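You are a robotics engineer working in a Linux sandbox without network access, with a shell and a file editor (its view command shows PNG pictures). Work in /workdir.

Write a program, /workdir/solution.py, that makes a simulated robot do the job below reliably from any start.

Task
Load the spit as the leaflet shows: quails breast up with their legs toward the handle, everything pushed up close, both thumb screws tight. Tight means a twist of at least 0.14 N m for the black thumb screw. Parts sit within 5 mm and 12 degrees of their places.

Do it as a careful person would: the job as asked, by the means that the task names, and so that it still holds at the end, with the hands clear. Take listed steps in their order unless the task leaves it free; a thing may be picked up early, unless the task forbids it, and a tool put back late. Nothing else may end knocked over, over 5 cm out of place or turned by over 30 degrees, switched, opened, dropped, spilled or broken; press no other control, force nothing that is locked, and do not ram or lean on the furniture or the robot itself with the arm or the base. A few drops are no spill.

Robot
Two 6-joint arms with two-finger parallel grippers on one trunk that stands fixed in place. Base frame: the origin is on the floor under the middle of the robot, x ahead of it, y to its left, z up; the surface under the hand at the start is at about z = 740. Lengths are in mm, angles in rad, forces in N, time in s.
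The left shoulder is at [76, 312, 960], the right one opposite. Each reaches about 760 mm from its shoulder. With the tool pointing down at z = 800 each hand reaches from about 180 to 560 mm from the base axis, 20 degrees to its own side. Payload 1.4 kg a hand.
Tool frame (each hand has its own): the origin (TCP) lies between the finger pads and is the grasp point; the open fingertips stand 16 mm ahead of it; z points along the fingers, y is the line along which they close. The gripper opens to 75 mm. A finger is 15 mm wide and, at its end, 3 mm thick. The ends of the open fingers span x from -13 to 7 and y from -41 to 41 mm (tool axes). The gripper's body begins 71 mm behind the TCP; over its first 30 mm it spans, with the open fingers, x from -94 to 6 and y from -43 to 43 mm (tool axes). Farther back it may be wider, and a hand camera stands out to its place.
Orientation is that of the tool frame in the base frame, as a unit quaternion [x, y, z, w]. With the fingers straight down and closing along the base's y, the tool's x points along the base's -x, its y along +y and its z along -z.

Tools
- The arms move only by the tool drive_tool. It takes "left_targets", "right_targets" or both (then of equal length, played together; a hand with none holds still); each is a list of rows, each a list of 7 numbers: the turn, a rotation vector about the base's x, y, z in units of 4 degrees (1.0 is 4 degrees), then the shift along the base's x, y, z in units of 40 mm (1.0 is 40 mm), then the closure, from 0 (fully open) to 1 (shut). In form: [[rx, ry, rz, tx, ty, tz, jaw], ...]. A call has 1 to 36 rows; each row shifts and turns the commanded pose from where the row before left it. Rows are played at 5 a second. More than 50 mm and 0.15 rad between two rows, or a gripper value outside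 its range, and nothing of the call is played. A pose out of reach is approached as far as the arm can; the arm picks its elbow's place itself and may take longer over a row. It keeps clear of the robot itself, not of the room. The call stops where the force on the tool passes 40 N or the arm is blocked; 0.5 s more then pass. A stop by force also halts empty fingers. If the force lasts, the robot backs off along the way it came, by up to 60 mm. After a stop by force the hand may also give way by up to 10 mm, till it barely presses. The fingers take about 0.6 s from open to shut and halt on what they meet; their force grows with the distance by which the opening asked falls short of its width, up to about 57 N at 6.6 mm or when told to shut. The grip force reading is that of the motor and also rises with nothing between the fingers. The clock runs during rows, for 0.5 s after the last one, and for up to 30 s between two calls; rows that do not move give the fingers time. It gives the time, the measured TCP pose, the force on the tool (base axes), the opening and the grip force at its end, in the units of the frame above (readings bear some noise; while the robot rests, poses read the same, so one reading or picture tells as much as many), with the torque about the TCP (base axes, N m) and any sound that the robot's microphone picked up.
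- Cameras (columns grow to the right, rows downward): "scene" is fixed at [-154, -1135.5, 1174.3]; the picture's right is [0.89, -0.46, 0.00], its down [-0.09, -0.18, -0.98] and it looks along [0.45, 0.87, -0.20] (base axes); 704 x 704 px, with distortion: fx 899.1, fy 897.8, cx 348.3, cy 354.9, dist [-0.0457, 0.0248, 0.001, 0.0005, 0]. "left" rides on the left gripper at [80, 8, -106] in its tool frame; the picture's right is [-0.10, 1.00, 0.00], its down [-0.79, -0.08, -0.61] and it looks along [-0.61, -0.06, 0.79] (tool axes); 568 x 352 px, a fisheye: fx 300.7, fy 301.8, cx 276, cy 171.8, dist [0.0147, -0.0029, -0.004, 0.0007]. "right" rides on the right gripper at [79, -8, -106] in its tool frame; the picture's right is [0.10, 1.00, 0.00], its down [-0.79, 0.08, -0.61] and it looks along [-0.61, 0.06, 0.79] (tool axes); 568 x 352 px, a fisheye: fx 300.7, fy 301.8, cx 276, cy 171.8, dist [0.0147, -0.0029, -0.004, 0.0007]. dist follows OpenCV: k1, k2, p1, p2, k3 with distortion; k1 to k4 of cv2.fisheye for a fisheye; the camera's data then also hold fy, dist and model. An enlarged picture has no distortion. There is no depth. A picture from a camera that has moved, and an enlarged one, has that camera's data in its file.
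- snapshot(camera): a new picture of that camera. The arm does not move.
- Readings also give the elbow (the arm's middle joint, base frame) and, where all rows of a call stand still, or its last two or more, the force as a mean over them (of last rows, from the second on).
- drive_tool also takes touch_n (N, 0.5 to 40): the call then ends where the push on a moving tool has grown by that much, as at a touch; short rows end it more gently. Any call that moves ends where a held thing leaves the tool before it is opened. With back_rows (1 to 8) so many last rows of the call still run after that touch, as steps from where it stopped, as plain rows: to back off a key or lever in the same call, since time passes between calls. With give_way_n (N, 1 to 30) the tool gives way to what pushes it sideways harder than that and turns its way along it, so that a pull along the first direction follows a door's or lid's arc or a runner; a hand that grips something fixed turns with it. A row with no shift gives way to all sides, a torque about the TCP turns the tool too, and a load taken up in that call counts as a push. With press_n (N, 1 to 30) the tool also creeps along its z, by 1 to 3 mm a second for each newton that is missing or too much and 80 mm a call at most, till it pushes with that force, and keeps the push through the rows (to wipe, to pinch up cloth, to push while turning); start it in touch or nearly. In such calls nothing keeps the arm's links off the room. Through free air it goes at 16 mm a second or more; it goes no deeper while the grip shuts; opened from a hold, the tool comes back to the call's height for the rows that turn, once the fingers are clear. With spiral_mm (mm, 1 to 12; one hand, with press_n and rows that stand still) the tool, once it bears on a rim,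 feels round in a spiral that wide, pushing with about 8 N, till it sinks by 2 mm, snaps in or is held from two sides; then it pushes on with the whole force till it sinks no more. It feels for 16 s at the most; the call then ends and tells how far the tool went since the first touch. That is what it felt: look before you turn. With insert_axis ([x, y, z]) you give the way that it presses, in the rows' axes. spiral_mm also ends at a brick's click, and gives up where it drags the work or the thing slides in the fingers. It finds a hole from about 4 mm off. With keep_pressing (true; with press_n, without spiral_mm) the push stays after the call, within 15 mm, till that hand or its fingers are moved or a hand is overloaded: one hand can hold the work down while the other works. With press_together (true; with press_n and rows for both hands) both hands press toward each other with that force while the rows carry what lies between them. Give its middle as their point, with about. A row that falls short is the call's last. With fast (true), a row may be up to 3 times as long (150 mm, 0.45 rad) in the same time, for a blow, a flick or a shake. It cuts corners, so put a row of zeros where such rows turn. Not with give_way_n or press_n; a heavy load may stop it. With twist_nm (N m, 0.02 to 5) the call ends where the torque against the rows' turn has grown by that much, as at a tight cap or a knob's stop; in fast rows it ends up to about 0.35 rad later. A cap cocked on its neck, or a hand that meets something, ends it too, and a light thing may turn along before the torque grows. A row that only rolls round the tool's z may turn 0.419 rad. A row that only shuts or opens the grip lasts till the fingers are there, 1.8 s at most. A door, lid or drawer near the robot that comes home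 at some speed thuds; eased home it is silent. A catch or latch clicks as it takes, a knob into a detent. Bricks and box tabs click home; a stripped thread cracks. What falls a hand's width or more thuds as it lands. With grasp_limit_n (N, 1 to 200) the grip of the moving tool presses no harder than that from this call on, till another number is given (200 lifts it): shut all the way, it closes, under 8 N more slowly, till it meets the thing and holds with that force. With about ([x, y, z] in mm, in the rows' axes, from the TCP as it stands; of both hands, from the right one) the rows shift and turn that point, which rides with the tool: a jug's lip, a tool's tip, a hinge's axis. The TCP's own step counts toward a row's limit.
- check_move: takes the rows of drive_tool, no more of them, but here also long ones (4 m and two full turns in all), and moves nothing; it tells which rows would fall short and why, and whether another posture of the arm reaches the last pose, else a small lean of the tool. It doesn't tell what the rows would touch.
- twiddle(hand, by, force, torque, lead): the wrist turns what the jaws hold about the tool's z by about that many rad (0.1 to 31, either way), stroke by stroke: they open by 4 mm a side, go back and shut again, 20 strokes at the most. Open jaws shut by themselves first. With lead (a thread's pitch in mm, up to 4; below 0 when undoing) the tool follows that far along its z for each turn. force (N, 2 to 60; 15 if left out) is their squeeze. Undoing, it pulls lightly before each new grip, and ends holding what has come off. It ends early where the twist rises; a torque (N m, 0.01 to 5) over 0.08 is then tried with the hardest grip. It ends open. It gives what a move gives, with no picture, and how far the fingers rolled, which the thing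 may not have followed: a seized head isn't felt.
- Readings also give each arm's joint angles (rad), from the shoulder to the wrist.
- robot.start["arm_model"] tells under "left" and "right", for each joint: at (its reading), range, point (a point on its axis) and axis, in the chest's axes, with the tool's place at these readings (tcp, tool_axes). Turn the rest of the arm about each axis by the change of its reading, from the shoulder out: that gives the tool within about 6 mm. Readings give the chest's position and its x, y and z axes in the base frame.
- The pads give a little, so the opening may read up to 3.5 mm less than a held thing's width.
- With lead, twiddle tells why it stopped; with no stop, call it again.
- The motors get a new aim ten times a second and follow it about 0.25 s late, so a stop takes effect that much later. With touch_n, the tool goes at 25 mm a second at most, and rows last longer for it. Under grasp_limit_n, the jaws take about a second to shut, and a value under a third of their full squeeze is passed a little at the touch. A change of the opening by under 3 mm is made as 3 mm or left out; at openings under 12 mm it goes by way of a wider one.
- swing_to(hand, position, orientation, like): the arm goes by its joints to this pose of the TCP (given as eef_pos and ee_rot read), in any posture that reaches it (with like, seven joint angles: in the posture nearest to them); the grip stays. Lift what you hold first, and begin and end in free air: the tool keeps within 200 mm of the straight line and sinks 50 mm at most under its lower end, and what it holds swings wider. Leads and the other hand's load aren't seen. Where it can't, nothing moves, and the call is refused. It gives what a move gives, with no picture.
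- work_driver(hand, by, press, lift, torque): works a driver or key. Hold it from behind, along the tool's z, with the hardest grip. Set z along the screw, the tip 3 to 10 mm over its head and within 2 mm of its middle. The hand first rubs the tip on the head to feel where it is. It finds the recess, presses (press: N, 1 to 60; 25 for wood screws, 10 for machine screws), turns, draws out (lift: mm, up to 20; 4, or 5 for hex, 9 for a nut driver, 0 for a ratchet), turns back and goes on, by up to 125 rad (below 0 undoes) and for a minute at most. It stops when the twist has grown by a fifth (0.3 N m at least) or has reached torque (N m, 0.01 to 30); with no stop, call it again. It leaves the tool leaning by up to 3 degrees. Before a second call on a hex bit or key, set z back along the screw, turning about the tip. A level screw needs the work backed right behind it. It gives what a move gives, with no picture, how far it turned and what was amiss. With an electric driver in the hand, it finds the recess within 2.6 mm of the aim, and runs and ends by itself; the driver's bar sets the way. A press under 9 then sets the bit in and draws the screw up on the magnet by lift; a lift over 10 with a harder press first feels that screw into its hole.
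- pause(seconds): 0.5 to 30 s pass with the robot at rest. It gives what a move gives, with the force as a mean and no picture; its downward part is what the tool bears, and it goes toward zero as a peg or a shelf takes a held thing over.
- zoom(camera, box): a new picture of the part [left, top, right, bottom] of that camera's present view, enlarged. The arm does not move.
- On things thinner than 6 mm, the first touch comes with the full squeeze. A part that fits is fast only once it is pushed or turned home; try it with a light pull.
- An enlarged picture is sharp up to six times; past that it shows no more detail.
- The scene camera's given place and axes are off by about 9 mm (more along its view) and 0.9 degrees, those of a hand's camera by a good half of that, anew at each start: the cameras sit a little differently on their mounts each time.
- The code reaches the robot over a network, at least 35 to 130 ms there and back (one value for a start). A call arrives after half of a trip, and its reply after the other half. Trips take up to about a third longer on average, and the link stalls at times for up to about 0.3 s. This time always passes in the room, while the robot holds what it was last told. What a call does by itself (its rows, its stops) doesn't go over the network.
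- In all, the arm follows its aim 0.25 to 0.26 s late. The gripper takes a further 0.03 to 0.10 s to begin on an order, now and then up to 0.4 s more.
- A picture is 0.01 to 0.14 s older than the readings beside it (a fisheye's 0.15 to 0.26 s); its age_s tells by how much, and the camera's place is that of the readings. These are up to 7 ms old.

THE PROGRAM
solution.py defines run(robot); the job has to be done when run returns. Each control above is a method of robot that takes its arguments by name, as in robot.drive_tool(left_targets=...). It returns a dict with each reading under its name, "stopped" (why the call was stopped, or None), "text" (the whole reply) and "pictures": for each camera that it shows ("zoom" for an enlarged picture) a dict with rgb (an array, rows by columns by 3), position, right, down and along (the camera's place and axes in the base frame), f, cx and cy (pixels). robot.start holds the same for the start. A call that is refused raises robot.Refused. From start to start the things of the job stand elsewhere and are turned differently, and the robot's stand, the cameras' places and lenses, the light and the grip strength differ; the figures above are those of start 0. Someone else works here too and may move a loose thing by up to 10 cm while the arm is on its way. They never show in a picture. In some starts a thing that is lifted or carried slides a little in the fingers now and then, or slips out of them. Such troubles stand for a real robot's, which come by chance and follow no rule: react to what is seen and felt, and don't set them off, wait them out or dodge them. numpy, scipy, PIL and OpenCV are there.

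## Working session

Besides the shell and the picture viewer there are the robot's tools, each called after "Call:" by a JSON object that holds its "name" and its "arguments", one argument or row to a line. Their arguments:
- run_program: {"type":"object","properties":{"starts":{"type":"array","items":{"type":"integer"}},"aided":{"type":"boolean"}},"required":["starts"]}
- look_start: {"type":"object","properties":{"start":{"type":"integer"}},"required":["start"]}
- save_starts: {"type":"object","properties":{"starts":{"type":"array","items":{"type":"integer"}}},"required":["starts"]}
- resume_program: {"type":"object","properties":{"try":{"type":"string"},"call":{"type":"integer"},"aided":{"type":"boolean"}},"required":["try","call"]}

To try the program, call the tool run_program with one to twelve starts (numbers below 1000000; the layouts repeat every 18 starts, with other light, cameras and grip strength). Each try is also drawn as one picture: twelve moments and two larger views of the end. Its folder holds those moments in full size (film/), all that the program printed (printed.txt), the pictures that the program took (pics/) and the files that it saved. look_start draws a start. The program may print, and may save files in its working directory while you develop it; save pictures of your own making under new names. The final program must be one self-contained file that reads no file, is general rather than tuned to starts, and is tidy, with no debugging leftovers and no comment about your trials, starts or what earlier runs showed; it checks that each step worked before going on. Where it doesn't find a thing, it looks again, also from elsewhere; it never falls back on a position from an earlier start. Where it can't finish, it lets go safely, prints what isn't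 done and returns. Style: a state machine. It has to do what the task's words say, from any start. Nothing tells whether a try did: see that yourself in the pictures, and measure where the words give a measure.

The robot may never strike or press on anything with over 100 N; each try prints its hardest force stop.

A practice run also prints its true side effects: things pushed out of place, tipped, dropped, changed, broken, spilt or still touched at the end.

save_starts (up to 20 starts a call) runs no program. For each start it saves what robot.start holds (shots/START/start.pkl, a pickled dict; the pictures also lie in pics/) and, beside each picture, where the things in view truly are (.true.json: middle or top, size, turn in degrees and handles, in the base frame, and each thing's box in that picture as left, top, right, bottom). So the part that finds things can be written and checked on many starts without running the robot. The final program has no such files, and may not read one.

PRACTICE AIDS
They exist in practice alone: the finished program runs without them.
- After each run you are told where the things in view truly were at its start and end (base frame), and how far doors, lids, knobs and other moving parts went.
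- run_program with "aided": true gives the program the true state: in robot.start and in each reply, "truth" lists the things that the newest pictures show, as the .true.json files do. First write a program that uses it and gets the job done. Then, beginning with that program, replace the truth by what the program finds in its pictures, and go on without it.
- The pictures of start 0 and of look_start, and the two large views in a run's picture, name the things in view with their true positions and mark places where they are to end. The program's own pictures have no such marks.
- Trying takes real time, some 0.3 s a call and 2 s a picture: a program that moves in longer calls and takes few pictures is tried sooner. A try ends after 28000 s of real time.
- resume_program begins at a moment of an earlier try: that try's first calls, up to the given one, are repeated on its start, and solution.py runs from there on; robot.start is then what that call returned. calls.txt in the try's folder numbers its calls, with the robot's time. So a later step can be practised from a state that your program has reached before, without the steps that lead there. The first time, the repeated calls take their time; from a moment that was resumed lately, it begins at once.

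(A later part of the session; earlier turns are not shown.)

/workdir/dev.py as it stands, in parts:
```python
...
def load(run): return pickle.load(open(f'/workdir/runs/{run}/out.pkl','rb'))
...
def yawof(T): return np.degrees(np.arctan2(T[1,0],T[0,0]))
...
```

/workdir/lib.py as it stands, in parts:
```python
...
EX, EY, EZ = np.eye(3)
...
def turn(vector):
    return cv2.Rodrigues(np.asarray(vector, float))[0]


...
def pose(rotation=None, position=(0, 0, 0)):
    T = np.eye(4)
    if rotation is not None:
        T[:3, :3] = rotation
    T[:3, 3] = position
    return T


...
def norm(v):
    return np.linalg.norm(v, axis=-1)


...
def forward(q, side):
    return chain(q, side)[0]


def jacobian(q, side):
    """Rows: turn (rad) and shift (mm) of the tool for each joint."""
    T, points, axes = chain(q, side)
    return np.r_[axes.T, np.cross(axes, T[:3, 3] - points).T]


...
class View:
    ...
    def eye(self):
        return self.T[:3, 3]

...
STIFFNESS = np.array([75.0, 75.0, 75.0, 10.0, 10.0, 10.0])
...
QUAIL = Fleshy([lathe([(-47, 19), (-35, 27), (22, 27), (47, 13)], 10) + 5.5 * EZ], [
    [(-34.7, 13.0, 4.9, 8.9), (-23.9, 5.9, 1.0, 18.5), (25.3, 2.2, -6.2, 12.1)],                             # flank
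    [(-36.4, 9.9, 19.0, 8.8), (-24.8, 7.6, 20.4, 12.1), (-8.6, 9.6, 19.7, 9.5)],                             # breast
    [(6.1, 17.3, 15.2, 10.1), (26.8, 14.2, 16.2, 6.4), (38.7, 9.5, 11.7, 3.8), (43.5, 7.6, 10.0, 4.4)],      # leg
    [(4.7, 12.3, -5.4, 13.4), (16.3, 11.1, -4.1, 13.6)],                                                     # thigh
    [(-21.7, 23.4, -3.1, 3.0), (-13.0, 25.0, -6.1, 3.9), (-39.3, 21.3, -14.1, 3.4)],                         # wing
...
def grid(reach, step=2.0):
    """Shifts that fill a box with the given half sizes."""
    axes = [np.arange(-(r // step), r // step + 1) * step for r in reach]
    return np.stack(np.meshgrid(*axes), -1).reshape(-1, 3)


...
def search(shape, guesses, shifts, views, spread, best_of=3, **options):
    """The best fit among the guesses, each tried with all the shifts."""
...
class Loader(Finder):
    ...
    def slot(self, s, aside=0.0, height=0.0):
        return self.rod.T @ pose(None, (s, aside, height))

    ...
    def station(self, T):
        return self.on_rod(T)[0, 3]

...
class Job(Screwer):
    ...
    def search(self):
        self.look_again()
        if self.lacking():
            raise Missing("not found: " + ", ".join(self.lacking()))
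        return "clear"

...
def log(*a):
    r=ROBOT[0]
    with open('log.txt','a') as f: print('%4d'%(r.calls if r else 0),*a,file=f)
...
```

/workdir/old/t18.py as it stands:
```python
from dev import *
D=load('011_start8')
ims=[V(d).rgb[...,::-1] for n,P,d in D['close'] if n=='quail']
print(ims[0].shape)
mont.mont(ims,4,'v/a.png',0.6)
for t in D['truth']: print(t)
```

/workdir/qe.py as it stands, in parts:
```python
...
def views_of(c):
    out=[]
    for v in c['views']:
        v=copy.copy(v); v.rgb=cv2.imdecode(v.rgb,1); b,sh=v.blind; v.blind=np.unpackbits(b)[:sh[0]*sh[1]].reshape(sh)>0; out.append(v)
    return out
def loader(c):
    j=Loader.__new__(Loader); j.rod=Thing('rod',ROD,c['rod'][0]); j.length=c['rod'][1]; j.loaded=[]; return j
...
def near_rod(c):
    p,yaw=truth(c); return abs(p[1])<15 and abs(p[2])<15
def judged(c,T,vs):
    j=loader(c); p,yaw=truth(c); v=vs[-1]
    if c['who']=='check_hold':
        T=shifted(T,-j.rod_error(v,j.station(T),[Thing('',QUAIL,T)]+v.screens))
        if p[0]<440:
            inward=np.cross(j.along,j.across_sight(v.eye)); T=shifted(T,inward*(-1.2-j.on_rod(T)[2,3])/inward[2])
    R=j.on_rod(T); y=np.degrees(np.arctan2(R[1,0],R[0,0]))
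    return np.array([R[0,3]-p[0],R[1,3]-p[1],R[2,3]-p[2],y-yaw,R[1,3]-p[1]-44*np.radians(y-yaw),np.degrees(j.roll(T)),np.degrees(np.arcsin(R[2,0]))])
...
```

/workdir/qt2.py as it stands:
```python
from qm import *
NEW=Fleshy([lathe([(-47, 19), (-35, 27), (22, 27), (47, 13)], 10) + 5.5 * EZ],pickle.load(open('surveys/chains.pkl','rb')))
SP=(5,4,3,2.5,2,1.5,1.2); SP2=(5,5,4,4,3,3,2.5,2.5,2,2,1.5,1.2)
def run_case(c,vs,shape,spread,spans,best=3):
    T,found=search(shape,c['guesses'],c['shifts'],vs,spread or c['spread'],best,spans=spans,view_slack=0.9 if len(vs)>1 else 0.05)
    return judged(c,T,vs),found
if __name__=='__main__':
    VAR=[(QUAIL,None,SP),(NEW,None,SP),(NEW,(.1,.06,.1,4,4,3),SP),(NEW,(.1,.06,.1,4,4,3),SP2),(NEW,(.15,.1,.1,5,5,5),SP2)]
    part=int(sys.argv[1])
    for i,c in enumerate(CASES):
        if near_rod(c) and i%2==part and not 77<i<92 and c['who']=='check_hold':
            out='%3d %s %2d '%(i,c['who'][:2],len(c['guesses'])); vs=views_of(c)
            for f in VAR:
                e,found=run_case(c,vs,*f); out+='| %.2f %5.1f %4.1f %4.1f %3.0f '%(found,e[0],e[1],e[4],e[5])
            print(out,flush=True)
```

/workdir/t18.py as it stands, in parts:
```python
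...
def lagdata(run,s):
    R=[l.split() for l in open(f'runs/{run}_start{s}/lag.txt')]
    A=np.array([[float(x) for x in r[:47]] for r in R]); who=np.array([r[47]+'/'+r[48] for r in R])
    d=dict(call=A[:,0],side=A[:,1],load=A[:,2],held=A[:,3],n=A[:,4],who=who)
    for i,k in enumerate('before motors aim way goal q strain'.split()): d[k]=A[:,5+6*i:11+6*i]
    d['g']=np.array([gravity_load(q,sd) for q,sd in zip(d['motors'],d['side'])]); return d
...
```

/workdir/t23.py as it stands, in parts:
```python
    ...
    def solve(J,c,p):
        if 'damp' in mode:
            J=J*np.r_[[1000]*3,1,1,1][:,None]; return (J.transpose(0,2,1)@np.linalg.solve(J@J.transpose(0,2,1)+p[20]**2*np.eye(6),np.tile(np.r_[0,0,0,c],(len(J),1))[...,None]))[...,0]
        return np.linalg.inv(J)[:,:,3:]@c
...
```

```bash
cd /workdir && cat > qt6.py <<'EOF'
from qt2 import *
part=int(sys.argv[1])
for i,c in enumerate(CASES):
    if i%2!=part: continue
    vs=views_of(c); out='%3d %s %d '%(i,c['who'][:7],len(vs))
    if c['who']=='measure_on_rod':
        j=loader(c); s=j.station(c['guesses'][0])
        G=[j.slot(s,0,-1.5)@pose(turn(y*EZ)@turn(r*EX)) for y in (0,-.07,.07) for r in (0,-.2,.2,-.4,.4)]
        for shape,sp in((QUAIL,(.15,.025,.1,5,5,1.5)),(NEW,(.15,.025,.1,5,5,1.5)),(NEW,(.15,.025,.1,5,5,4))):
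            T,f=search(shape,G,grid([12,10,0],1.)@j.rod.T[:3,:3].T,vs,sp,5,spans=SP2); out+='| %.2f %5.1f %4.1f %4.1f %3.0f'%(f,*judged(c,T,vs)[[0,1,4,5]])
    elif c['who'] in('observe','take') or not near_rod(c):
        for shape,spans,sp in((QUAIL,SP,c['spread']),(NEW,SP,c['spread']),(NEW,SP2,c['spread'])):
            T,f=search(shape,c['guesses'],c['shifts'],vs,sp,spans=spans,view_slack=0.9 if len(vs)>1 else 0.05); out+='| %.2f %5.1f %4.1f %4.1f y%4.1f'%(f,*(T[:3,3]-c['T'][:3,3]),(yawof(T)-c['yaw']+180)%360-180)
    else: continue
    print(out,flush=True)
EOF
(timeout 400 python3 qt6.py 0 > /tmp/q0.txt &  timeout 400 python3 qt6.py 1 > /tmp/q1.txt; wait); sort -k2,2 -k1,1n /tmp/q0.txt /tmp/q1.txt; python3 -c "
import pickle,numpy as np
for c in pickle.load(open('surveys/chains.pkl','rb')): print(np.round(c,1).tolist())"
```

```text
  2 check_h 1 | 0.57   0.0 -0.0 -0.0 y 0.6| 0.62   0.0 -0.2 -0.3 y 0.5| 0.62   0.1 -0.2 -0.2 y 0.5
 13 check_h 1 | 0.57  -0.0  0.0  0.0 y-0.3| 0.62   0.1 -0.2 -0.1 y-0.3| 0.61   0.1 -0.2 -0.1 y-0.3
 18 check_h 1 | 0.55  -0.0 -0.0 -0.0 y 0.5| 0.50   0.0 -0.4 -0.3 y 0.2| 0.52   0.0 -0.4 -0.3 y 0.2
 28 check_h 1 | 0.65  -0.0 -0.0 -0.0 y 0.4| 0.64  -0.1  0.1  0.2 y 0.4| 0.64  -0.0  0.1  0.2 y 0.3
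 42 check_h 1 | 0.34   0.0  0.0 -0.0 y-11.0| 0.33  -2.0 -0.1 -0.6 y-6.5| 0.36  -2.3  0.0 -0.8 y-7.0
 43 check_h 1 | 0.26  -0.0 -0.0  0.0 y-166.0| 0.22   1.8 -2.7  1.2 y-171.4| 0.22  -0.0  1.0 -1.2 y-166.2
 50 check_h 1 | 0.66  -0.0 -0.0  0.0 y-1.7| 0.66  -0.5  6.0  4.3 y-0.4| 0.65  -0.5  6.1  4.4 y-0.4
 61 check_h 1 | 0.57   0.0 -0.0 -0.0 y-0.7| 0.53  -0.1 -0.3 -0.1 y-0.6| 0.55  -0.0 -0.3 -0.1 y-0.6
 71 check_h 1 | 0.50  -0.0 -0.0 -0.0 y-0.8| 0.60  -0.3 -0.8 -0.7 y-0.5| 0.60  -0.3 -0.8 -0.7 y-0.4
 94 check_h 1 | 0.41  -0.0  0.0 -0.0 y-8.6| 0.43   0.7 -8.2  2.7 y 0.5| 0.42   0.7 -8.2  2.6 y 0.5
105 check_h 1 | 0.52  -0.0  0.0 -0.0 y 0.7| 0.38  -0.3 -0.1 -0.3 y 1.5| 0.38  -0.3 -0.1 -0.3 y 1.5
119 check_h 1 | 0.55  -0.0 -0.0 -0.0 y-0.1| 0.63   0.0  0.5  0.5 y-0.0| 0.64   0.0  0.5  0.5 y-0.0
122 check_h 1 | 0.48  -0.0  0.0  0.0 y 1.3| 0.56   0.6  4.8 -3.2 y 0.7| 0.58   0.6  4.7 -3.2 y 0.7
125 check_h 1 | 0.49  -0.0 -0.0  0.0 y-4.5| 0.45   0.5  1.5 -0.1 y-4.2| 0.46   0.5  1.5 -0.1 y-4.2
128 check_h 1 | 0.47  -0.0 -0.0 -0.0 y-0.3| 0.35   1.7 -3.7  1.4 y 0.5| 0.35  -0.4 -3.3  2.7 y-0.7
131 check_h 1 | 0.52   0.0  0.0  0.0 y-1.8| 0.58  -3.4  4.0 -3.1 y-0.5| 0.58  -3.4  4.0 -3.1 y-0.5
  5 measure 2 | 0.60  -1.6  0.7  0.2   0| 0.61  -1.6  0.4  0.2   2| 0.62  -1.7  0.5 -0.2   2
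 10 measure 2 | 0.56   1.3 -2.8 -2.9 -18| 0.65   0.7 -2.6 -2.3 -19| 0.64   0.8 -2.6 -2.4 -20
 21 measure 2 | 0.57   0.4  0.0 -0.2   1| 0.60   0.2  0.1 -0.1   1| 0.60   0.2  0.1 -0.1   1
 24 measure 2 | 0.23 -11.0  6.6 -3.7  21| 0.25  -5.3  2.5 -6.1 -20| 0.26  -5.3  2.5 -6.1 -19
 25 measure 2 | 0.23 -12.2 -0.3 -5.5  -1| 0.26  -6.0  6.0  1.5  19| 0.26  -6.5  6.1  1.3  21
 31 measure 2 | 0.58   3.6 -0.6 -0.7   2| 0.63   3.4 -0.7 -0.8   1| 0.66   3.5 -0.8 -1.0   1
 34 measure 2 | 0.45  -0.4  0.2 -1.5   1| 0.67   1.0 -1.1 -1.0   1| 0.69   1.0 -1.2 -1.1   1
 35 measure 2 | 0.21 -15.5  1.6  1.1 -20| 0.19 -18.1 -0.9  2.1 -25| 0.19  -8.4 -3.5 -2.2  10
 36 measure 2 | 0.61   1.5 -1.3 -1.4   1| 0.70   1.6 -1.6 -1.9   1| 0.69   1.4 -1.8 -2.0   1
 38 measure 2 | 0.61   1.3 -1.1 -1.3   1| 0.73   1.4 -1.5 -1.7   1| 0.74   1.2 -1.7 -2.0   1
 39 measure 2 | 0.66   1.6 -0.4 -0.6   2| 0.75   1.5 -0.7 -0.8   2| 0.76   1.6 -0.8 -0.9   1
 64 measure 2 | 0.63  -1.0 -0.1 -0.5   1| 0.72  -1.6 -0.7 -1.3   1| 0.75  -1.8 -0.9 -1.4   1
 67 measure 2 | 0.59  -0.3 -0.3 -0.1   1| 0.69  -0.7 -0.9 -0.5   1| 0.72  -0.6 -0.9 -1.6   3
 68 measure 2 | 0.56   0.3 -1.2 -1.0   1| 0.65   0.2 -1.4 -1.1   1| 0.72   0.2 -1.4 -1.1   1
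 74 measure 2 | 0.59   1.5  0.4  0.3   3| 0.69   1.7  0.2  0.4   1| 0.69   1.7  0.2  0.4   1
 77 measure 2 | 0.54  -1.5 -1.9 -1.4  -9| 0.65  -2.2 -1.9 -1.7  -9| 0.65  -2.1 -2.0 -1.7  -9
 80 measure 2 | 0.53  -0.2 -0.5 -0.4  -4| 0.64  -0.2 -1.3 -1.5  -5| 0.66  -0.2 -1.3 -1.5  -4
 82 measure 2 | 0.57  -0.6 -0.3  0.3   1| 0.68  -0.9 -1.1 -0.3  -1| 0.68  -1.0 -1.1 -0.5   0
 85 measure 2 | 0.55   0.2  0.7  1.0   0| 0.65  -0.5 -0.4 -0.5   0| 0.70  -0.6 -0.5 -0.7   0
 87 measure 2 | 0.56  -0.9 -0.6 -0.2  -2| 0.61  -0.8 -1.0 -0.7  -2| 0.66  -1.0 -1.4 -1.4  -3
 89 measure 2 | 0.59  -0.3  0.5  0.5   1| 0.69  -0.5 -0.5 -0.6   0| 0.72  -0.5 -0.5 -0.8   1
 91 measure 2 | 0.55  -0.3 -0.2  0.3   2| 0.62  -0.5 -0.8 -0.2   2| 0.65  -0.5 -1.1 -1.1   1
 98 measure 2 | 0.66   1.5 -0.2  0.1   1| 0.75   1.6 -0.5 -0.1   0| 0.75   1.6 -0.5 -0.1   0
101 measure 2 | 0.61   1.0  0.2 -0.0   1| 0.72   1.3 -0.1 -0.3  -0| 0.72   1.3 -0.1 -0.3  -0
102 measure 2 | 0.64   1.9 -0.6 -0.8   0| 0.74   1.5 -0.5 -1.0   1| 0.74   1.5 -0.6 -1.0   1
108 measure 2 | 0.65   1.1  0.1 -0.0   0| 0.73   1.1 -0.1 -0.2   1| 0.73   1.2 -0.1 -0.2   0
111 measure 2 | 0.58   1.6  0.2  0.4   0| 0.71   1.7 -0.2 -0.4   1| 0.71   1.6 -0.2 -0.4   1
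  0 observe 2 | 0.61  -0.0 -0.0  0.0 y-0.2| 0.75  -0.0 -0.3  0.5 y-0.4| 0.75  -0.1 -0.3  0.6 y-0.4
 11 observe 2 | 0.75   0.0  0.0  0.0 y-0.0| 0.73  -0.2 -0.2  0.3 y 0.0| 0.73   0.0 -0.3  0.2 y-0.2
 16 observe 2 | 0.72   0.0  0.0  0.0 y-0.4| 0.73   0.0 -0.1  0.4 y-0.4| 0.73   0.0 -0.1  0.4 y-0.4
 26 observe 2 | 0.71   0.0  0.0  0.0 y 0.3| 0.71   0.0 -0.3  0.3 y 0.4| 0.71   0.0 -0.3  0.3 y 0.4
 40 observe 2 | 0.77   0.0  0.0  0.0 y 0.2| 0.80   0.1 -0.2  0.2 y-0.1| 0.80   0.1 -0.2  0.3 y-0.1
 44 observe 3 | 0.19   0.0  0.0  0.0 y-169.0| 0.17   0.3 -17.6  2.1 y-178.1| 0.18   0.3 -17.7  1.9 y-178.3
 45 observe 3 | 0.82   0.0  0.0  0.0 y-0.6| 0.78   0.1 -0.3  0.1 y-0.7| 0.79   0.0 -0.3  0.1 y-0.7
 46 observe 2 | 0.79   0.0  0.0  0.0 y-0.6| 0.80   0.1  0.1  0.2 y-0.8| 0.80   0.1  0.1  0.2 y-0.8
 47 observe 2 | 0.70   0.0  0.0  0.0 y-0.7| 0.76  -0.1 -0.1  0.1 y-0.8| 0.76  -0.1 -0.1  0.1 y-0.8
 48 observe 2 | 0.79   0.0  0.0  0.0 y-1.0| 0.79  -0.0 -0.0  0.3 y-0.9| 0.79  -0.0 -0.0  0.3 y-0.9
 51 observe 2 | 0.76   0.0  0.0  0.0 y-0.2| 0.48  -1.4  5.2 -3.7 y-1.4| 0.55  -0.8  1.4 -1.6 y-0.2
 53 observe 2 | 0.39   0.0  0.0  0.0 y-6.5| 0.34   0.2 -0.3 -1.4 y-7.2| 0.35   0.1  0.4 -0.4 y-6.5
 55 observe 2 | 0.30   0.0  0.0  0.0 y-8.0| 0.31   0.3 -0.6  0.1 y-8.3| 0.32  -1.4  0.9  3.0 y 2.4
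 56 observe 2 | 0.34   0.0  0.0  0.0 y-12.5| 0.35  -0.0 12.7 -4.9 y-11.5| 0.35  -0.0 12.7 -4.9 y-11.5
 57 observe 2 | 0.28   0.0  0.0  0.0 y17.6| 0.27   6.6 -6.7  5.9 y-11.4| 0.27  11.5  0.3 -0.1 y18.0
 58 observe 2 | 0.33   0.0  0.0  0.0 y 3.2| 0.25  -2.6 -3.9 -9.4 y 2.6| 0.28  -2.9 -4.3 -7.9 y 2.6
 59 observe 2 | 0.77   0.0  0.0  0.0 y-0.8| 0.82   0.1 -0.2  0.3 y-0.9| 0.82   0.1 -0.2  0.3 y-0.9
 69 observe 2 | 0.74   0.0  0.0  0.0 y-1.2| 0.76   0.0 -0.1  0.4 y-1.4| 0.76  -0.0 -0.1  0.3 y-1.3
 92 observe 2 | 0.79   0.0  0.0  0.0 y 0.0| 0.79   0.1 -0.0  0.2 y 0.2| 0.79   0.1 -0.0  0.2 y 0.2
103 observe 2 | 0.67   0.0  0.0  0.0 y 0.3| 0.70   0.4 -0.3 -0.1 y 0.0| 0.71   0.5 -0.4 -0.2 y-0.1
114 observe 3 | 0.73   0.0  0.0  0.0 y-0.1| 0.73  -0.0 -0.1  0.3 y-0.5| 0.73  -0.0 -0.2  0.4 y-0.3
115 observe 2 | 0.73   0.0  0.0  0.0 y-0.4| 0.73   0.1 -0.1  0.4 y-0.5| 0.73   0.1 -0.1  0.4 y-0.5
116 observe 2 | 0.72   0.0  0.0  0.0 y 0.8| 0.75  -0.1 -0.3  0.6 y 0.6| 0.75  -0.1 -0.3  0.6 y 0.6
117 observe 2 | 0.68   0.0  0.0  0.0 y 0.3| 0.75  -0.1 -0.3  0.4 y 0.1| 0.75  -0.1 -0.3  0.4 y 0.1
120 observe 2 | 0.75   0.0  0.0  0.0 y 0.8| 0.79  -0.2 -0.4  0.5 y 0.5| 0.80  -0.2 -0.4  0.5 y 0.5
123 observe 2 | 0.48   0.0  0.0  0.0 y-0.7| 0.57  -0.1 -0.0  0.3 y-0.7| 0.57  -0.1 -0.1  0.3 y-0.7
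126 observe 2 | 0.50   0.0  0.0  0.0 y 0.1| 0.55   0.2  0.2 -0.0 y-0.1| 0.55   0.2  0.2 -0.0 y-0.1
129 observe 2 | 0.49   0.0  0.0  0.0 y 0.3| 0.50   0.3 -0.3  0.7 y 0.1| 0.49   0.6 -0.0 -1.1 y-1.3
  1 take 1 | 0.78  -0.0  0.0 -0.0 y 0.2| 0.78  -0.0  0.0  0.2 y 0.2| 0.78  -0.0  0.0  0.2 y 0.2
  6 take 1 | 0.48  -2.1 -1.1 -0.2 y 3.5| 0.37  -1.6 -0.0 -0.4 y 0.3| 0.40  -1.1  0.1  0.0 y-1.2
 12 take 1 | 0.64   0.0  0.0  0.0 y-0.2| 0.65   0.0 -0.5 -0.1 y-0.0| 0.65   0.0 -0.5 -0.1 y-0.0
 17 take 1 | 0.79   0.0  0.0  0.0 y-0.2| 0.72  -0.0 -0.1 -0.1 y-0.3| 0.72  -0.0 -0.1 -0.1 y-0.3
 27 take 1 | 0.71   0.0  0.0  0.0 y 0.5| 0.76  -0.1 -0.1  0.1 y 1.2| 0.75  -0.2 -0.1  0.1 y 1.1
 41 take 1 | 0.79   0.0  0.0  0.0 y 0.6| 0.81  -0.2 -0.2  0.1 y 1.2| 0.82  -0.2 -0.2  0.0 y 1.2
 49 take 1 | 0.73   0.0  0.0  0.0 y-1.5| 0.71  -0.0  0.2  0.1 y-1.1| 0.72  -0.0  0.2  0.1 y-1.1
 52 take 1 | 0.70   0.0  0.0  0.0 y-0.7| 0.73  -0.0  0.5  0.1 y 0.0| 0.73  -0.0  0.5  0.1 y 0.0
 54 take 1 | 0.27   0.0  0.0  0.0 y-1.6| 0.28   1.3 -0.5 -0.0 y-6.9| 0.29   1.3 -0.6 -0.0 y-6.8
 60 take 1 | 0.66   0.0  0.0  0.0 y-0.8| 0.69   0.1 -0.4 -0.1 y-1.1| 0.68   0.1 -0.4 -0.1 y-1.1
 70 take 1 | 0.71   0.0  0.0  0.0 y-0.9| 0.71   0.1 -0.2 -0.0 y-1.2| 0.72   0.1 -0.2 -0.0 y-1.2
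 93 take 1 | 0.68   0.0  0.0  0.0 y 0.4| 0.63   0.1 -0.0  0.0 y 0.5| 0.63   0.1 -0.0  0.0 y 0.5
104 take 1 | 0.66   0.0  0.0  0.0 y 0.6| 0.64   0.0 -0.2 -0.0 y 0.6| 0.65   0.0 -0.1 -0.0 y 0.6
118 take 1 | 0.78   0.0  0.0  0.0 y-0.5| 0.76  -0.1 -0.1  0.1 y-0.3| 0.76  -0.1 -0.1  0.1 y-0.3
121 take 1 | 0.77   0.0  0.0  0.0 y 0.2| 0.80  -0.1 -0.2  0.1 y 0.3| 0.81  -0.1 -0.2  0.1 y 0.3
124 take 1 | 0.42   0.0  0.0  0.0 y-1.0| 0.40  -0.1  0.6 -0.1 y-1.2| 0.40  -0.1  0.6 -0.1 y-1.2
127 take 1 | 0.54   0.0  0.0  0.0 y 0.6| 0.52  -2.0 -0.0  0.0 y-3.7| 0.53  -2.0 -0.0  0.0 y-3.7
130 take 1 | 0.58   0.0  0.0  0.0 y 0.7| 0.54  -0.4 -0.8  0.1 y 0.1| 0.54  -0.4 -0.8  0.1 y 0.1
[[-35.6, 14.5, 4.4, 7.2], [-23.0, 7.6, 0.8, 17.4], [0.1, 4.5, -2.0, 15.8], [27.0, 1.1, -6.8, 12.2]]
[[-36.0, 9.9, 18.5, 9.2], [-24.4, 7.5, 19.9, 12.3], [-16.1, 8.7, 20.1, 11.0], [-8.6, 9.5, 19.3, 9.6]]
[[-33.1, 11.6, 12.4, 9.1], [-14.0, 10.1, 11.0, 11.1]]
[[5.9, 15.6, 15.1, 11.7], [16.9, 16.1, 14.3, 8.5], [26.9, 13.3, 16.0, 7.1], [38.8, 9.2, 11.6, 4.1], [43.3, 7.5, 9.8, 4.4]]
[[5.8, 11.4, -7.4, 14.2], [16.2, 10.3, -4.2, 14.3]]
[[-21.9, 23.5, -3.4, 3.2], [-13.6, 24.9, -5.3, 3.9], [-25.1, 24.2, -9.7, 2.7], [-39.6, 21.7, -15.4, 3.0]]
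[[-42.9, 5.4, -11.5, 3.8], [-42.9, 0.9, -12.9, 4.5]]
[[-33.3, 11.5, -5.7, 5.1], [-38.8, 7.1, -5.8, 2.7]]
[[26.9, 10.5, 0.6, 5.6], [37.5, 6.6, 2.6, 4.6]]
[[10.0, 2.9, 12.0, 10.9], [20.2, 2.7, 10.0, 7.7]]
[[30.1, -0.0, -7.7, 9.0], [40.3, 0.0, -10.1, 4.5]]
```

```bash
cd /workdir && cat > t24.py <<'EOF'
from t18 import *
FR=np.array([6.8,8,6,19,16,15.5]); FG=np.array([0,2.3,2.5,5,8,0]); B0=np.array([0,2,-3,0,0,0]); BG=np.array([0,-.95,0,-5,-10,0])
R=collections.defaultdict(list); free=[]
for run,s in [('045',s) for s in (0,1,2,4,7,11,13,17)]+[('044',s) for s in (0,2,3,4,5,6,7,8,10,11)]:
    try: d=lagdata(run,s)
    except Exception as e: continue
    took=[(int(l.split()[0]),l.split()[3]) for l in open(f'runs/{run}_start{s}/log.txt') if ' took ' in l]
    res=(d['aim']-d['motors'])*1e3-(B0+BG*d['g']+d['way']*(FR+FG*np.abs(d['g']))); ok=((d['motors']-d['before'])*d['way']>.01)&(d['load']==0)[:,None]
    for side in(1,-1):
        k0=(d['side']==side)&(d['held']==0); base=np.array([[np.mean(res[k0&ok[:,j]&(d['way'][:,j]==w),j]) if (k0&ok[:,j]&(d['way'][:,j]==w)).sum() else 0 for j in range(6)] for w in(1,-1)])
        r=res-np.where(d['way']>0,base[0],base[1])
        if (k0.sum()>40): print(run,s,side,base[0],base[1],'rms',np.array([r[k0&ok[:,j],j].std() for j in range(6)]))
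        for i in np.flatnonzero((d['side']==side)&(d['held']==1)):
            if not d['who'][i].startswith(('travel','glide/withdraw')): continue
            name=[n for c,n in took if c<=d['call'][i]][-1]; Jz=jacobian(d['motors'][i],side)[5]*9.8e-3/STIFFNESS*1e3
            for j in (1,2,3): 
                if ok[i,j]: R[name,j].append((Jz[j],r[i,j],d['way'][i,j]))
for (n,j),v in sorted(R.items()):
    v=np.array(v); c=np.linalg.lstsq(np.c_[v[:,0],np.abs(v[:,0])*v[:,2]],v[:,1],rcond=None)[0]; print(n,j,len(v),'kg %.3f fric %.3f'%tuple(c),'mean J %.0f'%np.abs(v[:,0]).mean(),'rms %.1f'%(v[:,1]-np.c_[v[:,0],np.abs(v[:,0])*v[:,2]]@c).std())
EOF
timeout 300 python3 t24.py
```

```text
045 0 1 [ 0.7  5.4 -1.9 -0.7 -0.1  0.3] [ 2.7  0.  -3.4  4.2  0.9  3.5] rms [2.2 4.  5.3 5.2 3.  3.2]
045 0 -1 [-4.5 -1.8  5.7 -8.7 -6.1 -6.9] [-4.7 -2.   9.5  4.7 -1.4 -5.8] rms [2.3 5.  8.3 5.9 3.1 2.6]
045 1 -1 [ 3.9 -0.3  0.   3.  -1.4  2.1] [-0.2 -3.5  0.2 -0.8  1.7  5. ] rms [2.3 2.9 3.2 3.2 2.3 3.1]
045 2 1 [ 3.4  5.9 -3.5  3.1 -1.5 -0.8] [-0.   0.8 -6.9  4.   3.3  2.7] rms [2.9 4.2 5.3 5.6 2.6 4. ]
045 2 -1 [ 0.6 -2.7  4.7 -1.2 -1.   0. ] [-2.8 -0.8  4.9  4.1 -0.5  1.3] rms [2.2 5.8 6.  8.6 4.2 3.3]
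045 4 1 [ 0.8 -1.7  8.6 -2.9 -0.3  1.5] [ 1.4 -2.9  1.9  0.4 -1.  -1.5] rms [ 2.7  7.   8.9 10.2  3.3  3.7]
045 4 -1 [  2.1 -12.7  16.1 -14.1  -6.2  -0.9] [  0.7 -11.5  34.8  -8.8  -1.1  -3. ] rms [ 7.5 21.9 44.1 24.7 11.1  6. ]
045 7 -1 [ 1.9  2.3 -1.8 -0.  -0.3 -2.1] [-2.7 -0.6 -0.7  1.7  2.7  1.5] rms [2.3 2.8 4.1 3.6 2.3 3. ]
045 11 1 [ 0.6 -1.7 -2.   1.5  0.7  0.1] [ 0.7 -0.2  5.9  3.5 -0.6 -0.8] rms [2.6 6.3 9.8 7.  3.2 3. ]
045 11 -1 [-1.9  3.8 -4.9  5.  -1.3 -2.5] [-2.5  1.4 -4.   2.9  0.8  1. ] rms [2.9 4.7 7.8 5.8 3.2 3.7]
045 13 1 [-2.4  0.7  7.5 -2.7  2.1 -3.1] [-2.5  0.4 10.5 -9.6 -3.1 -1.9] rms [3.1 4.2 7.8 7.8 3.1 3.7]
045 13 -1 [ 1.5  3.7 -1.4  4.7  1.9  1.3] [-0.2  3.4 -3.9  1.  -0.2  2.4] rms [ 2.8  6.9 12.2  7.7  5.   3.9]
045 17 1 [-3.2  2.1  1.6 -1.3 -3.   2.5] [-1.6  1.8  6.5 -4.   1.5 -2.5] rms [3.2 4.9 8.4 5.8 2.8 3.5]
045 17 -1 [-4.3  7.9 -6.4  4.1  0.2 -3.4] [-2.4  3.7 -9.6  8.9 -3.3 -2. ] rms [3.3 4.8 7.5 5.9 3.8 4. ]
bearing 1 17 kg 0.053 fric 0.013 mean J 57 rms 4.0
bearing 2 16 kg 0.299 fric 0.061 mean J 31 rms 15.0
bearing 3 17 kg 0.091 fric 0.054 mean J 57 rms 6.9
double 1 2 kg 0.011 fric 0.011 mean J 66 rms 5.9
double 2 6 kg 0.219 fric -0.188 mean J 39 rms 5.1
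double 3 4 kg 0.002 fric -0.012 mean J 57 rms 6.3
end 1 11 kg 0.080 fric 0.058 mean J 59 rms 7.4
end 2 15 kg 0.185 fric -0.037 mean J 36 rms 13.8
end 3 18 kg 0.084 fric 0.045 mean J 55 rms 5.1
handle 1 5 kg -0.022 fric 0.022 mean J 54 rms 6.0
handle 2 5 kg 0.339 fric 0.275 mean J 29 rms 15.6
handle 3 4 kg 0.086 fric 0.195 mean J 78 rms 2.4
quail 1 20 kg 0.096 fric 0.065 mean J 44 rms 4.9
quail 2 18 kg 0.202 fric 0.207 mean J 27 rms 5.4
quail 3 19 kg 0.110 fric 0.273 mean J 12 rms 3.8
screw 1 8 kg -0.013 fric 0.042 mean J 47 rms 4.2
screw 2 9 kg 0.157 fric -0.005 mean J 37 rms 4.3
screw 3 10 kg -0.044 fric 0.045 mean J 88 rms 4.6
```

```bash
cd /workdir && cat > t25.py <<'EOF'
from t18 import *
FR=np.array([6.8,8,6,19,16,15.5]); FG=np.array([0,2.3,2.5,5,8,0]); B0=np.array([0,2,-3,0,0,0]); BG=np.array([0,-.95,0,-5,-10,0])
ALL=[]
for run,s in [('045',s) for s in (0,1,2,4,5,7,11,13,14,17)]+[('044',s) for s in (0,2,3,4,5,6,7,8,10,11)]:
    try: d=lagdata(run,s)
    except Exception as e: continue
    swings=[int(l.split()[0]) for l in open(f'runs/{run}_start{s}/calls.txt') if 'swing_to' in l]; end=min(swings+[1e9])
    lead=(d['aim']-d['motors'])*1e3
    res=lead-(B0+BG*d['g']+d['way']*(FR+FG*np.abs(d['g']))); ok=((d['motors']-d['before'])*d['way']>.01)&((d['load']==0)&(d['held']==0)&(d['call']<end))[:,None]
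    for side in(1,-1):
        k=ok&(d['side']==side)[:,None]
        if k.sum()<150: continue
        Ji=np.array([np.linalg.inv(jacobian(q,side)) for q in d['aim']])*[1e-3,1e-3,1e-3,1,1,1]*1e3
        Jl=np.array([np.linalg.inv(jacobian(q,side))@block_diag(forward(q,side)[:3,:3],np.eye(3)) for q in d['aim']])*[1e-3,1e-3,1e-3,1,1,1]*1e3
        out=[]
        for J in(Ji,Jl):
            w=np.ones(k.sum())
            for _ in range(4): c=np.linalg.lstsq(J[k]*w[:,None],res[k]*w,rcond=None)[0]; r=res-J@c; w=1/np.sqrt(1+(r[k]/5)**2)
            out.append(np.array([1.25*np.abs(r[k[:,j],j]).mean() for j in range(6)]))
        print(run,s,'%2d'%side,'raw',np.array([1.25*np.abs(res[k[:,j],j]).mean() for j in range(6)]),'base',out[0],'tool',out[1],'c',c,swings[:2])
        ALL.append((Jl,lead,k,d['g'],d['way'],d['motors']-d['before'],d['n']))
# joint fit
rows=[];y=[]
for a,(J,lead,k,g,way,step,n) in enumerate(ALL):
    for i,j in zip(*np.nonzero(k)):
        r=np.zeros(24+6*len(ALL)); r[4*j:4*j+4]=1,way[i,j],g[i,j],way[i,j]*abs(g[i,j]); r[24+6*a:30+6*a]=J[i,j]; rows.append(r); y.append(lead[i,j])
X=np.array(rows); y=np.array(y); w=np.ones(len(y))
for _ in range(4): c=np.linalg.solve((X.T*w)@X+np.eye(X.shape[1])*np.r_[[1e-3]*24,[1]*(X.shape[1]-24)],(X.T*w)@y); r=y-X@c; w=1/(1+(r/5)**2)
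print('1 way g way|g|'); print(np.round(c[:24].reshape(6,4),2).tolist()); print([round(1.25*np.abs(r[X[:,4*j]>0]).mean(),1) for j in range(6)])
EOF
timeout 300 python3 t25.py
```

```text
045 0  1 raw [2.7 6.1 6.6 5.8 3.2 4.1] base [2.2 3.8 4.6 4.8 3.3 3.4] tool [2.1 4.  4.6 4.9 2.9 3.4] c [ 0.6  1.4  0.2  0.5 -0.8 -0.7] []
045 0 -1 raw [ 5.8  5.5 11.3  9.5  5.5  8.2] base [ 2.6  4.3  7.1 10.2  4.   3.7] tool [2.3 4.1 6.7 6.9 2.9 2.4] c [-2.2  3.1 -3.  -0.  -1.8 -0.6] []
045 1 -1 raw [2.8 3.9 3.3 3.9 2.6 5.7] base [2.8 3.  3.  3.5 2.7 3.4] tool [2.7 3.  3.  3.7 2.7 3.4] c [-0.   0.9  3.  -0.1  0.6  0.4] []
045 2  1 raw [3.8 5.9 7.5 6.7 4.  4.6] base [3.5 4.1 5.3 5.5 3.7 4.1] tool [3.5 4.1 5.3 5.5 3.9 4.1] c [-0.4 -0.   0.8  0.6 -0.5  0.5] []
045 2 -1 raw [2.9 4.7 7.3 6.6 3.3 3.3] base [2.3 3.5 5.  6.5 3.4 2.8] tool [2.2 3.5 5.  6.2 3.4 2.8] c [-0.2  1.1  1.1 -0.9 -0.   0.1] []
045 4  1 raw [ 3.5  7.2 12.2 10.5  3.   4.1] base [2.7 6.3 8.4 9.2 2.9 4. ] tool [2.7 6.2 7.8 9.  2.8 4. ] c [ 1.9  0.7  2.2 -1.5 -1.   0.4] [753, 761]
045 4 -1 raw [3.4 5.4 7.2 7.7 5.  4.1] base [2.8 5.5 6.7 7.4 4.7 4.1] tool [3.  4.1 5.5 6.4 4.  3.6] c [-3.3  2.8 -0.5 -0.3 -0.3 -0.1] [753, 761]
045 7 -1 raw [3.7 3.2 4.5 3.8 2.9 3.3] base [3.  3.2 4.  3.6 2.8 3.3] tool [3.  3.2 3.8 3.6 3.2 3.3] c [-1.4  0.8  2.  -0.1 -0.5 -0. ] []
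045 11  1 raw [2.6 6.2 9.5 7.5 3.1 3.2] base [2.5 6.1 9.5 6.8 3.4 3.2] tool [2.6 6.  9.5 6.9 3.2 3.2] c [ 0.8  0.2  1.3 -0.5 -0.5  0.4] []
045 11 -1 raw [3.7 5.7 8.7 6.3 3.6 4.2] base [3.6 5.2 6.8 4.8 3.6 4.2] tool [3.6 5.2 6.3 5.1 3.3 4.2] c [-0.3 -1.7 -0.5  0.9 -0.1  0.5] []
045 13  1 raw [ 3.6  3.7 11.8 10.4  4.4  4.4] base [2.5 3.9 5.7 7.6 4.2 3.3] tool [2.4 3.7 5.6 7.4 4.2 3.3] c [ 1.1 -0.   0.3 -0.7  0.8 -1.7] []
045 13 -1 raw [ 3.1  6.6 10.2  7.3  4.7  4.4] base [ 3.3  5.7 10.1  7.1  4.7  4.3] tool [3.3 5.3 9.2 5.7 3.8 3.7] c [ 1.9  2.4  1.1  0.2  0.  -0.2] []
045 17  1 raw [3.8 5.4 8.1 6.7 3.7 4.3] base [3.1 4.4 6.7 5.5 3.7 4.6] tool [3.1 4.5 6.8 5.6 3.5 4.2] c [-0.5 -0.8 -2.2  0.2  1.  -0.8] []
045 17 -1 raw [ 5.3  8.3 11.   9.9  4.6  5.1] base [3.  5.1 5.6 5.8 4.3 3.6] tool [2.9 5.1 6.  5.8 3.4 3.4] c [-0.9  1.5 -0.9  1.6 -1.3  0.4] []
1 way g way|g|
[[-0.3, 7.16, 0.0, 0.0], [-1.14, 8.25, -0.53, 2.38], [-5.54, 8.6, 0.54, 1.94], [0.16, 20.19, 0.45, 3.58], [-0.08, 16.34, -4.17, 7.51], [-0.13, 15.32, 0.0, 0.0]]
[np.float64(2.7), np.float64(4.2), np.float64(6.3), np.float64(5.9), np.float64(3.3), np.float64(3.5)]
```

```bash
cd /workdir && cat > t26.py <<'EOF'
from t18 import *
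FR=np.array([7.2,8.25,8.6,20.2,16.3,15.3]); FG=np.array([0,2.38,1.94,3.6,7.5,0]); B0=np.array([0,-1.1,-5.5,0,0,0]); BG=np.array([0,-.53,.54,0,-4.2,0])
D=[]
for run,s in [('045',s) for s in (0,1,2,4,5,7,11,13,14,17)]:
    d=lagdata(run,s); lead=(d['aim']-d['motors'])*1e3; res=lead-(B0+BG*d['g']+d['way']*(FR+FG*np.abs(d['g']))); step=(d['motors']-d['before'])*d['way']
    for side in(1,-1):
        k=(d['side']==side)&(d['load']==0); D.append((res[k],step[k],d['way'][k],d['motors'][k],d['n'][k]))
def test(a,b,decay,same=0,pr=0):
    E=[]
    for res,step,way,m,n in D:
        slow=np.zeros((2,6)); fast=np.zeros(6); last=m[0]; lw=np.zeros(6); lr=np.zeros(6)
        for r,st,w,q,nn in zip(res,step,way,m,n):
            far=norm(q-last); last=q; fade=np.exp(-far/decay); fast*=fade; lr*=fade
            for j in np.flatnonzero(st>.001):
                i=int(w[j]<0); e=r[j]-slow[i,j]-fast[j]; e2=e-same*lr[j]*(lw[j]==w[j]); E.append((j,e2,far,lw[j]==w[j],st[j],e2*w[j],nn)); e=np.clip(e,-20,20)
                slow[i,j]+=a*e; fast[j]+=b*e; lw[j]=w[j]; lr[j]=e*(1-a-b)
    E=np.array(E,float); f=lambda k:np.array([1.25*np.abs(E[k&(E[:,0]==j),1]).mean() for j in range(6)])
    print(a,b,decay,same,'far',f(E[:,2]>.3),'mid',f((E[:,2]<.3)&(E[:,2]>.04)),'near same',f((E[:,2]<.04)&(E[:,3]>0)),'near rev',f((E[:,2]<.04)&(E[:,3]==0)))
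    if pr:
        for lo,hi in((.001,.003),(.003,.006),(.006,.012),(.012,.03),(.03,.1),(.1,9)):
            for sm in(0,1): k=(E[:,4]>lo)&(E[:,4]<hi)&(E[:,3]==sm); print('  step',lo,hi,'same' if sm else 'rev ',k.sum(),np.array([np.median(E[k&(E[:,0]==j),5]) for j in range(6)]))
for a,b,dec,same in((0,0,1,0),(.1,0,1,0),(.1,.3,1,0),(.1,.5,1,0),(.1,.7,1,0),(.05,.5,3,0),(.1,.5,.4,0),(.05,.4,1,.5),(.05,.4,1,1)): test(a,b,dec,same)
test(.07,.5,1,0,1)
EOF
timeout 300 python3 t26.py
```

```text
0 0 1 0 far [ 3.9  7.8 11.7 10.   4.8  4.8] mid [ 3.7  7.2 10.1 10.   5.4  5.1] near same [ 4.2  6.8 10.8 10.7  5.5  5.1] near rev [4.8 6.8 9.6 8.9 4.6 4.1]
0.1 0 1 0 far [3.1 6.3 9.8 8.3 4.5 4.2] mid [2.8 5.8 9.1 8.8 4.8 4.3] near same [2.9 5.2 7.8 9.  4.4 3.8] near rev [4.1 5.5 9.3 7.5 3.7 3.5]
0.1 0.3 1 0 far [3.1 6.2 9.7 8.2 4.4 4.2] mid [2.7 5.4 8.2 8.  4.2 3.9] near same [2.7 4.  6.4 7.2 3.8 3.5] near rev [3.8 5.  7.2 7.1 3.8 3.5]
0.1 0.5 1 0 far [3.1 6.1 9.6 8.2 4.5 4.2] mid [2.7 5.4 8.2 7.8 4.  3.8] near same [2.7 3.9 6.  6.6 3.6 3.5] near rev [3.7 4.9 6.8 7.1 4.  3.7]
0.1 0.7 1 0 far [3.1 6.1 9.6 8.2 4.5 4.3] mid [2.9 5.6 8.4 7.8 3.9 4. ] near same [2.7 3.9 5.9 6.3 3.5 3.6] near rev [3.8 5.2 6.8 7.5 4.3 4. ]
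0.05 0.5 3 0 far [3.1 6.2 9.6 8.4 4.6 4.3] mid [2.7 5.6 8.2 7.8 4.1 3.8] near same [2.7 3.9 6.3 6.8 3.6 3.6] near rev [3.8 4.9 6.5 7.1 4.2 3.8]
0.1 0.5 0.4 0 far [3.1 6.2 9.8 8.3 4.5 4.2] mid [2.7 5.4 8.2 7.8 4.1 3.8] near same [2.7 3.9 6.1 6.7 3.6 3.5] near rev [3.7 4.9 7.1 7.2 4.  3.7]
0.05 0.4 1 0.5 far [3.2 6.3 9.9 8.4 4.5 4.3] mid [2.8 5.4 8.2 7.8 4.  3.9] near same [2.7 3.9 6.2 6.6 3.5 3.6] near rev [3.9 4.8 7.  7.3 4.1 3.7]
0.05 0.4 1 1 far [3.2 6.3 9.9 8.4 4.5 4.3] mid [2.9 5.6 8.4 8.  4.  4.1] near same [2.7 4.1 6.3 6.4 3.5 3.8] near rev [3.9 4.8 7.  7.3 4.1 3.7]
0.07 0.5 1 0 far [3.2 6.2 9.8 8.3 4.4 4.3] mid [2.7 5.5 8.2 7.8 4.  3.8] near same [2.7 3.9 6.2 6.8 3.6 3.6] near rev [3.8 4.9 6.8 7.2 4.1 3.8]
  step 0.001 0.003 rev  198 [-0.5 -0.7  1.4 -1.  -1.3 -1.9]
  step 0.001 0.003 same 635 [-1.  -1.7 -1.  -0.9 -1.3 -1.5]
  step 0.003 0.006 rev  254 [-0.2 -3.3 -4.5 -0.3 -1.2 -0.4]
  step 0.003 0.006 same 543 [ 0.7  0.5 -0.7 -1.  -0.6 -1.8]
  step 0.006 0.012 rev  354 [-0.6  0.7 -0.3  0.1 -1.8 -0.9]
  step 0.006 0.012 same 624 [ 0.2 -0.8  0.3 -1.1 -0.4 -1.5]
  step 0.012 0.03 rev  601 [-0.2  0.3 -0.5 -0.7 -1.7 -2.7]
  step 0.012 0.03 same 817 [ 0.3 -0.4 -0.7 -1.1 -1.8 -1.7]
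  step 0.03 0.1 rev  805 [-0.1  1.   0.6 -2.2  1.  -1.5]
  step 0.03 0.1 same 841 [-0.1  0.4  0.6 -0.3 -0.5 -2. ]
  step 0.1 9 rev  2986 [-0.1  0.4  0.   0.9  1.   1. ]
  step 0.1 9 same 1842 [0.2 0.1 0.2 0.8 0.7 1.2]
```

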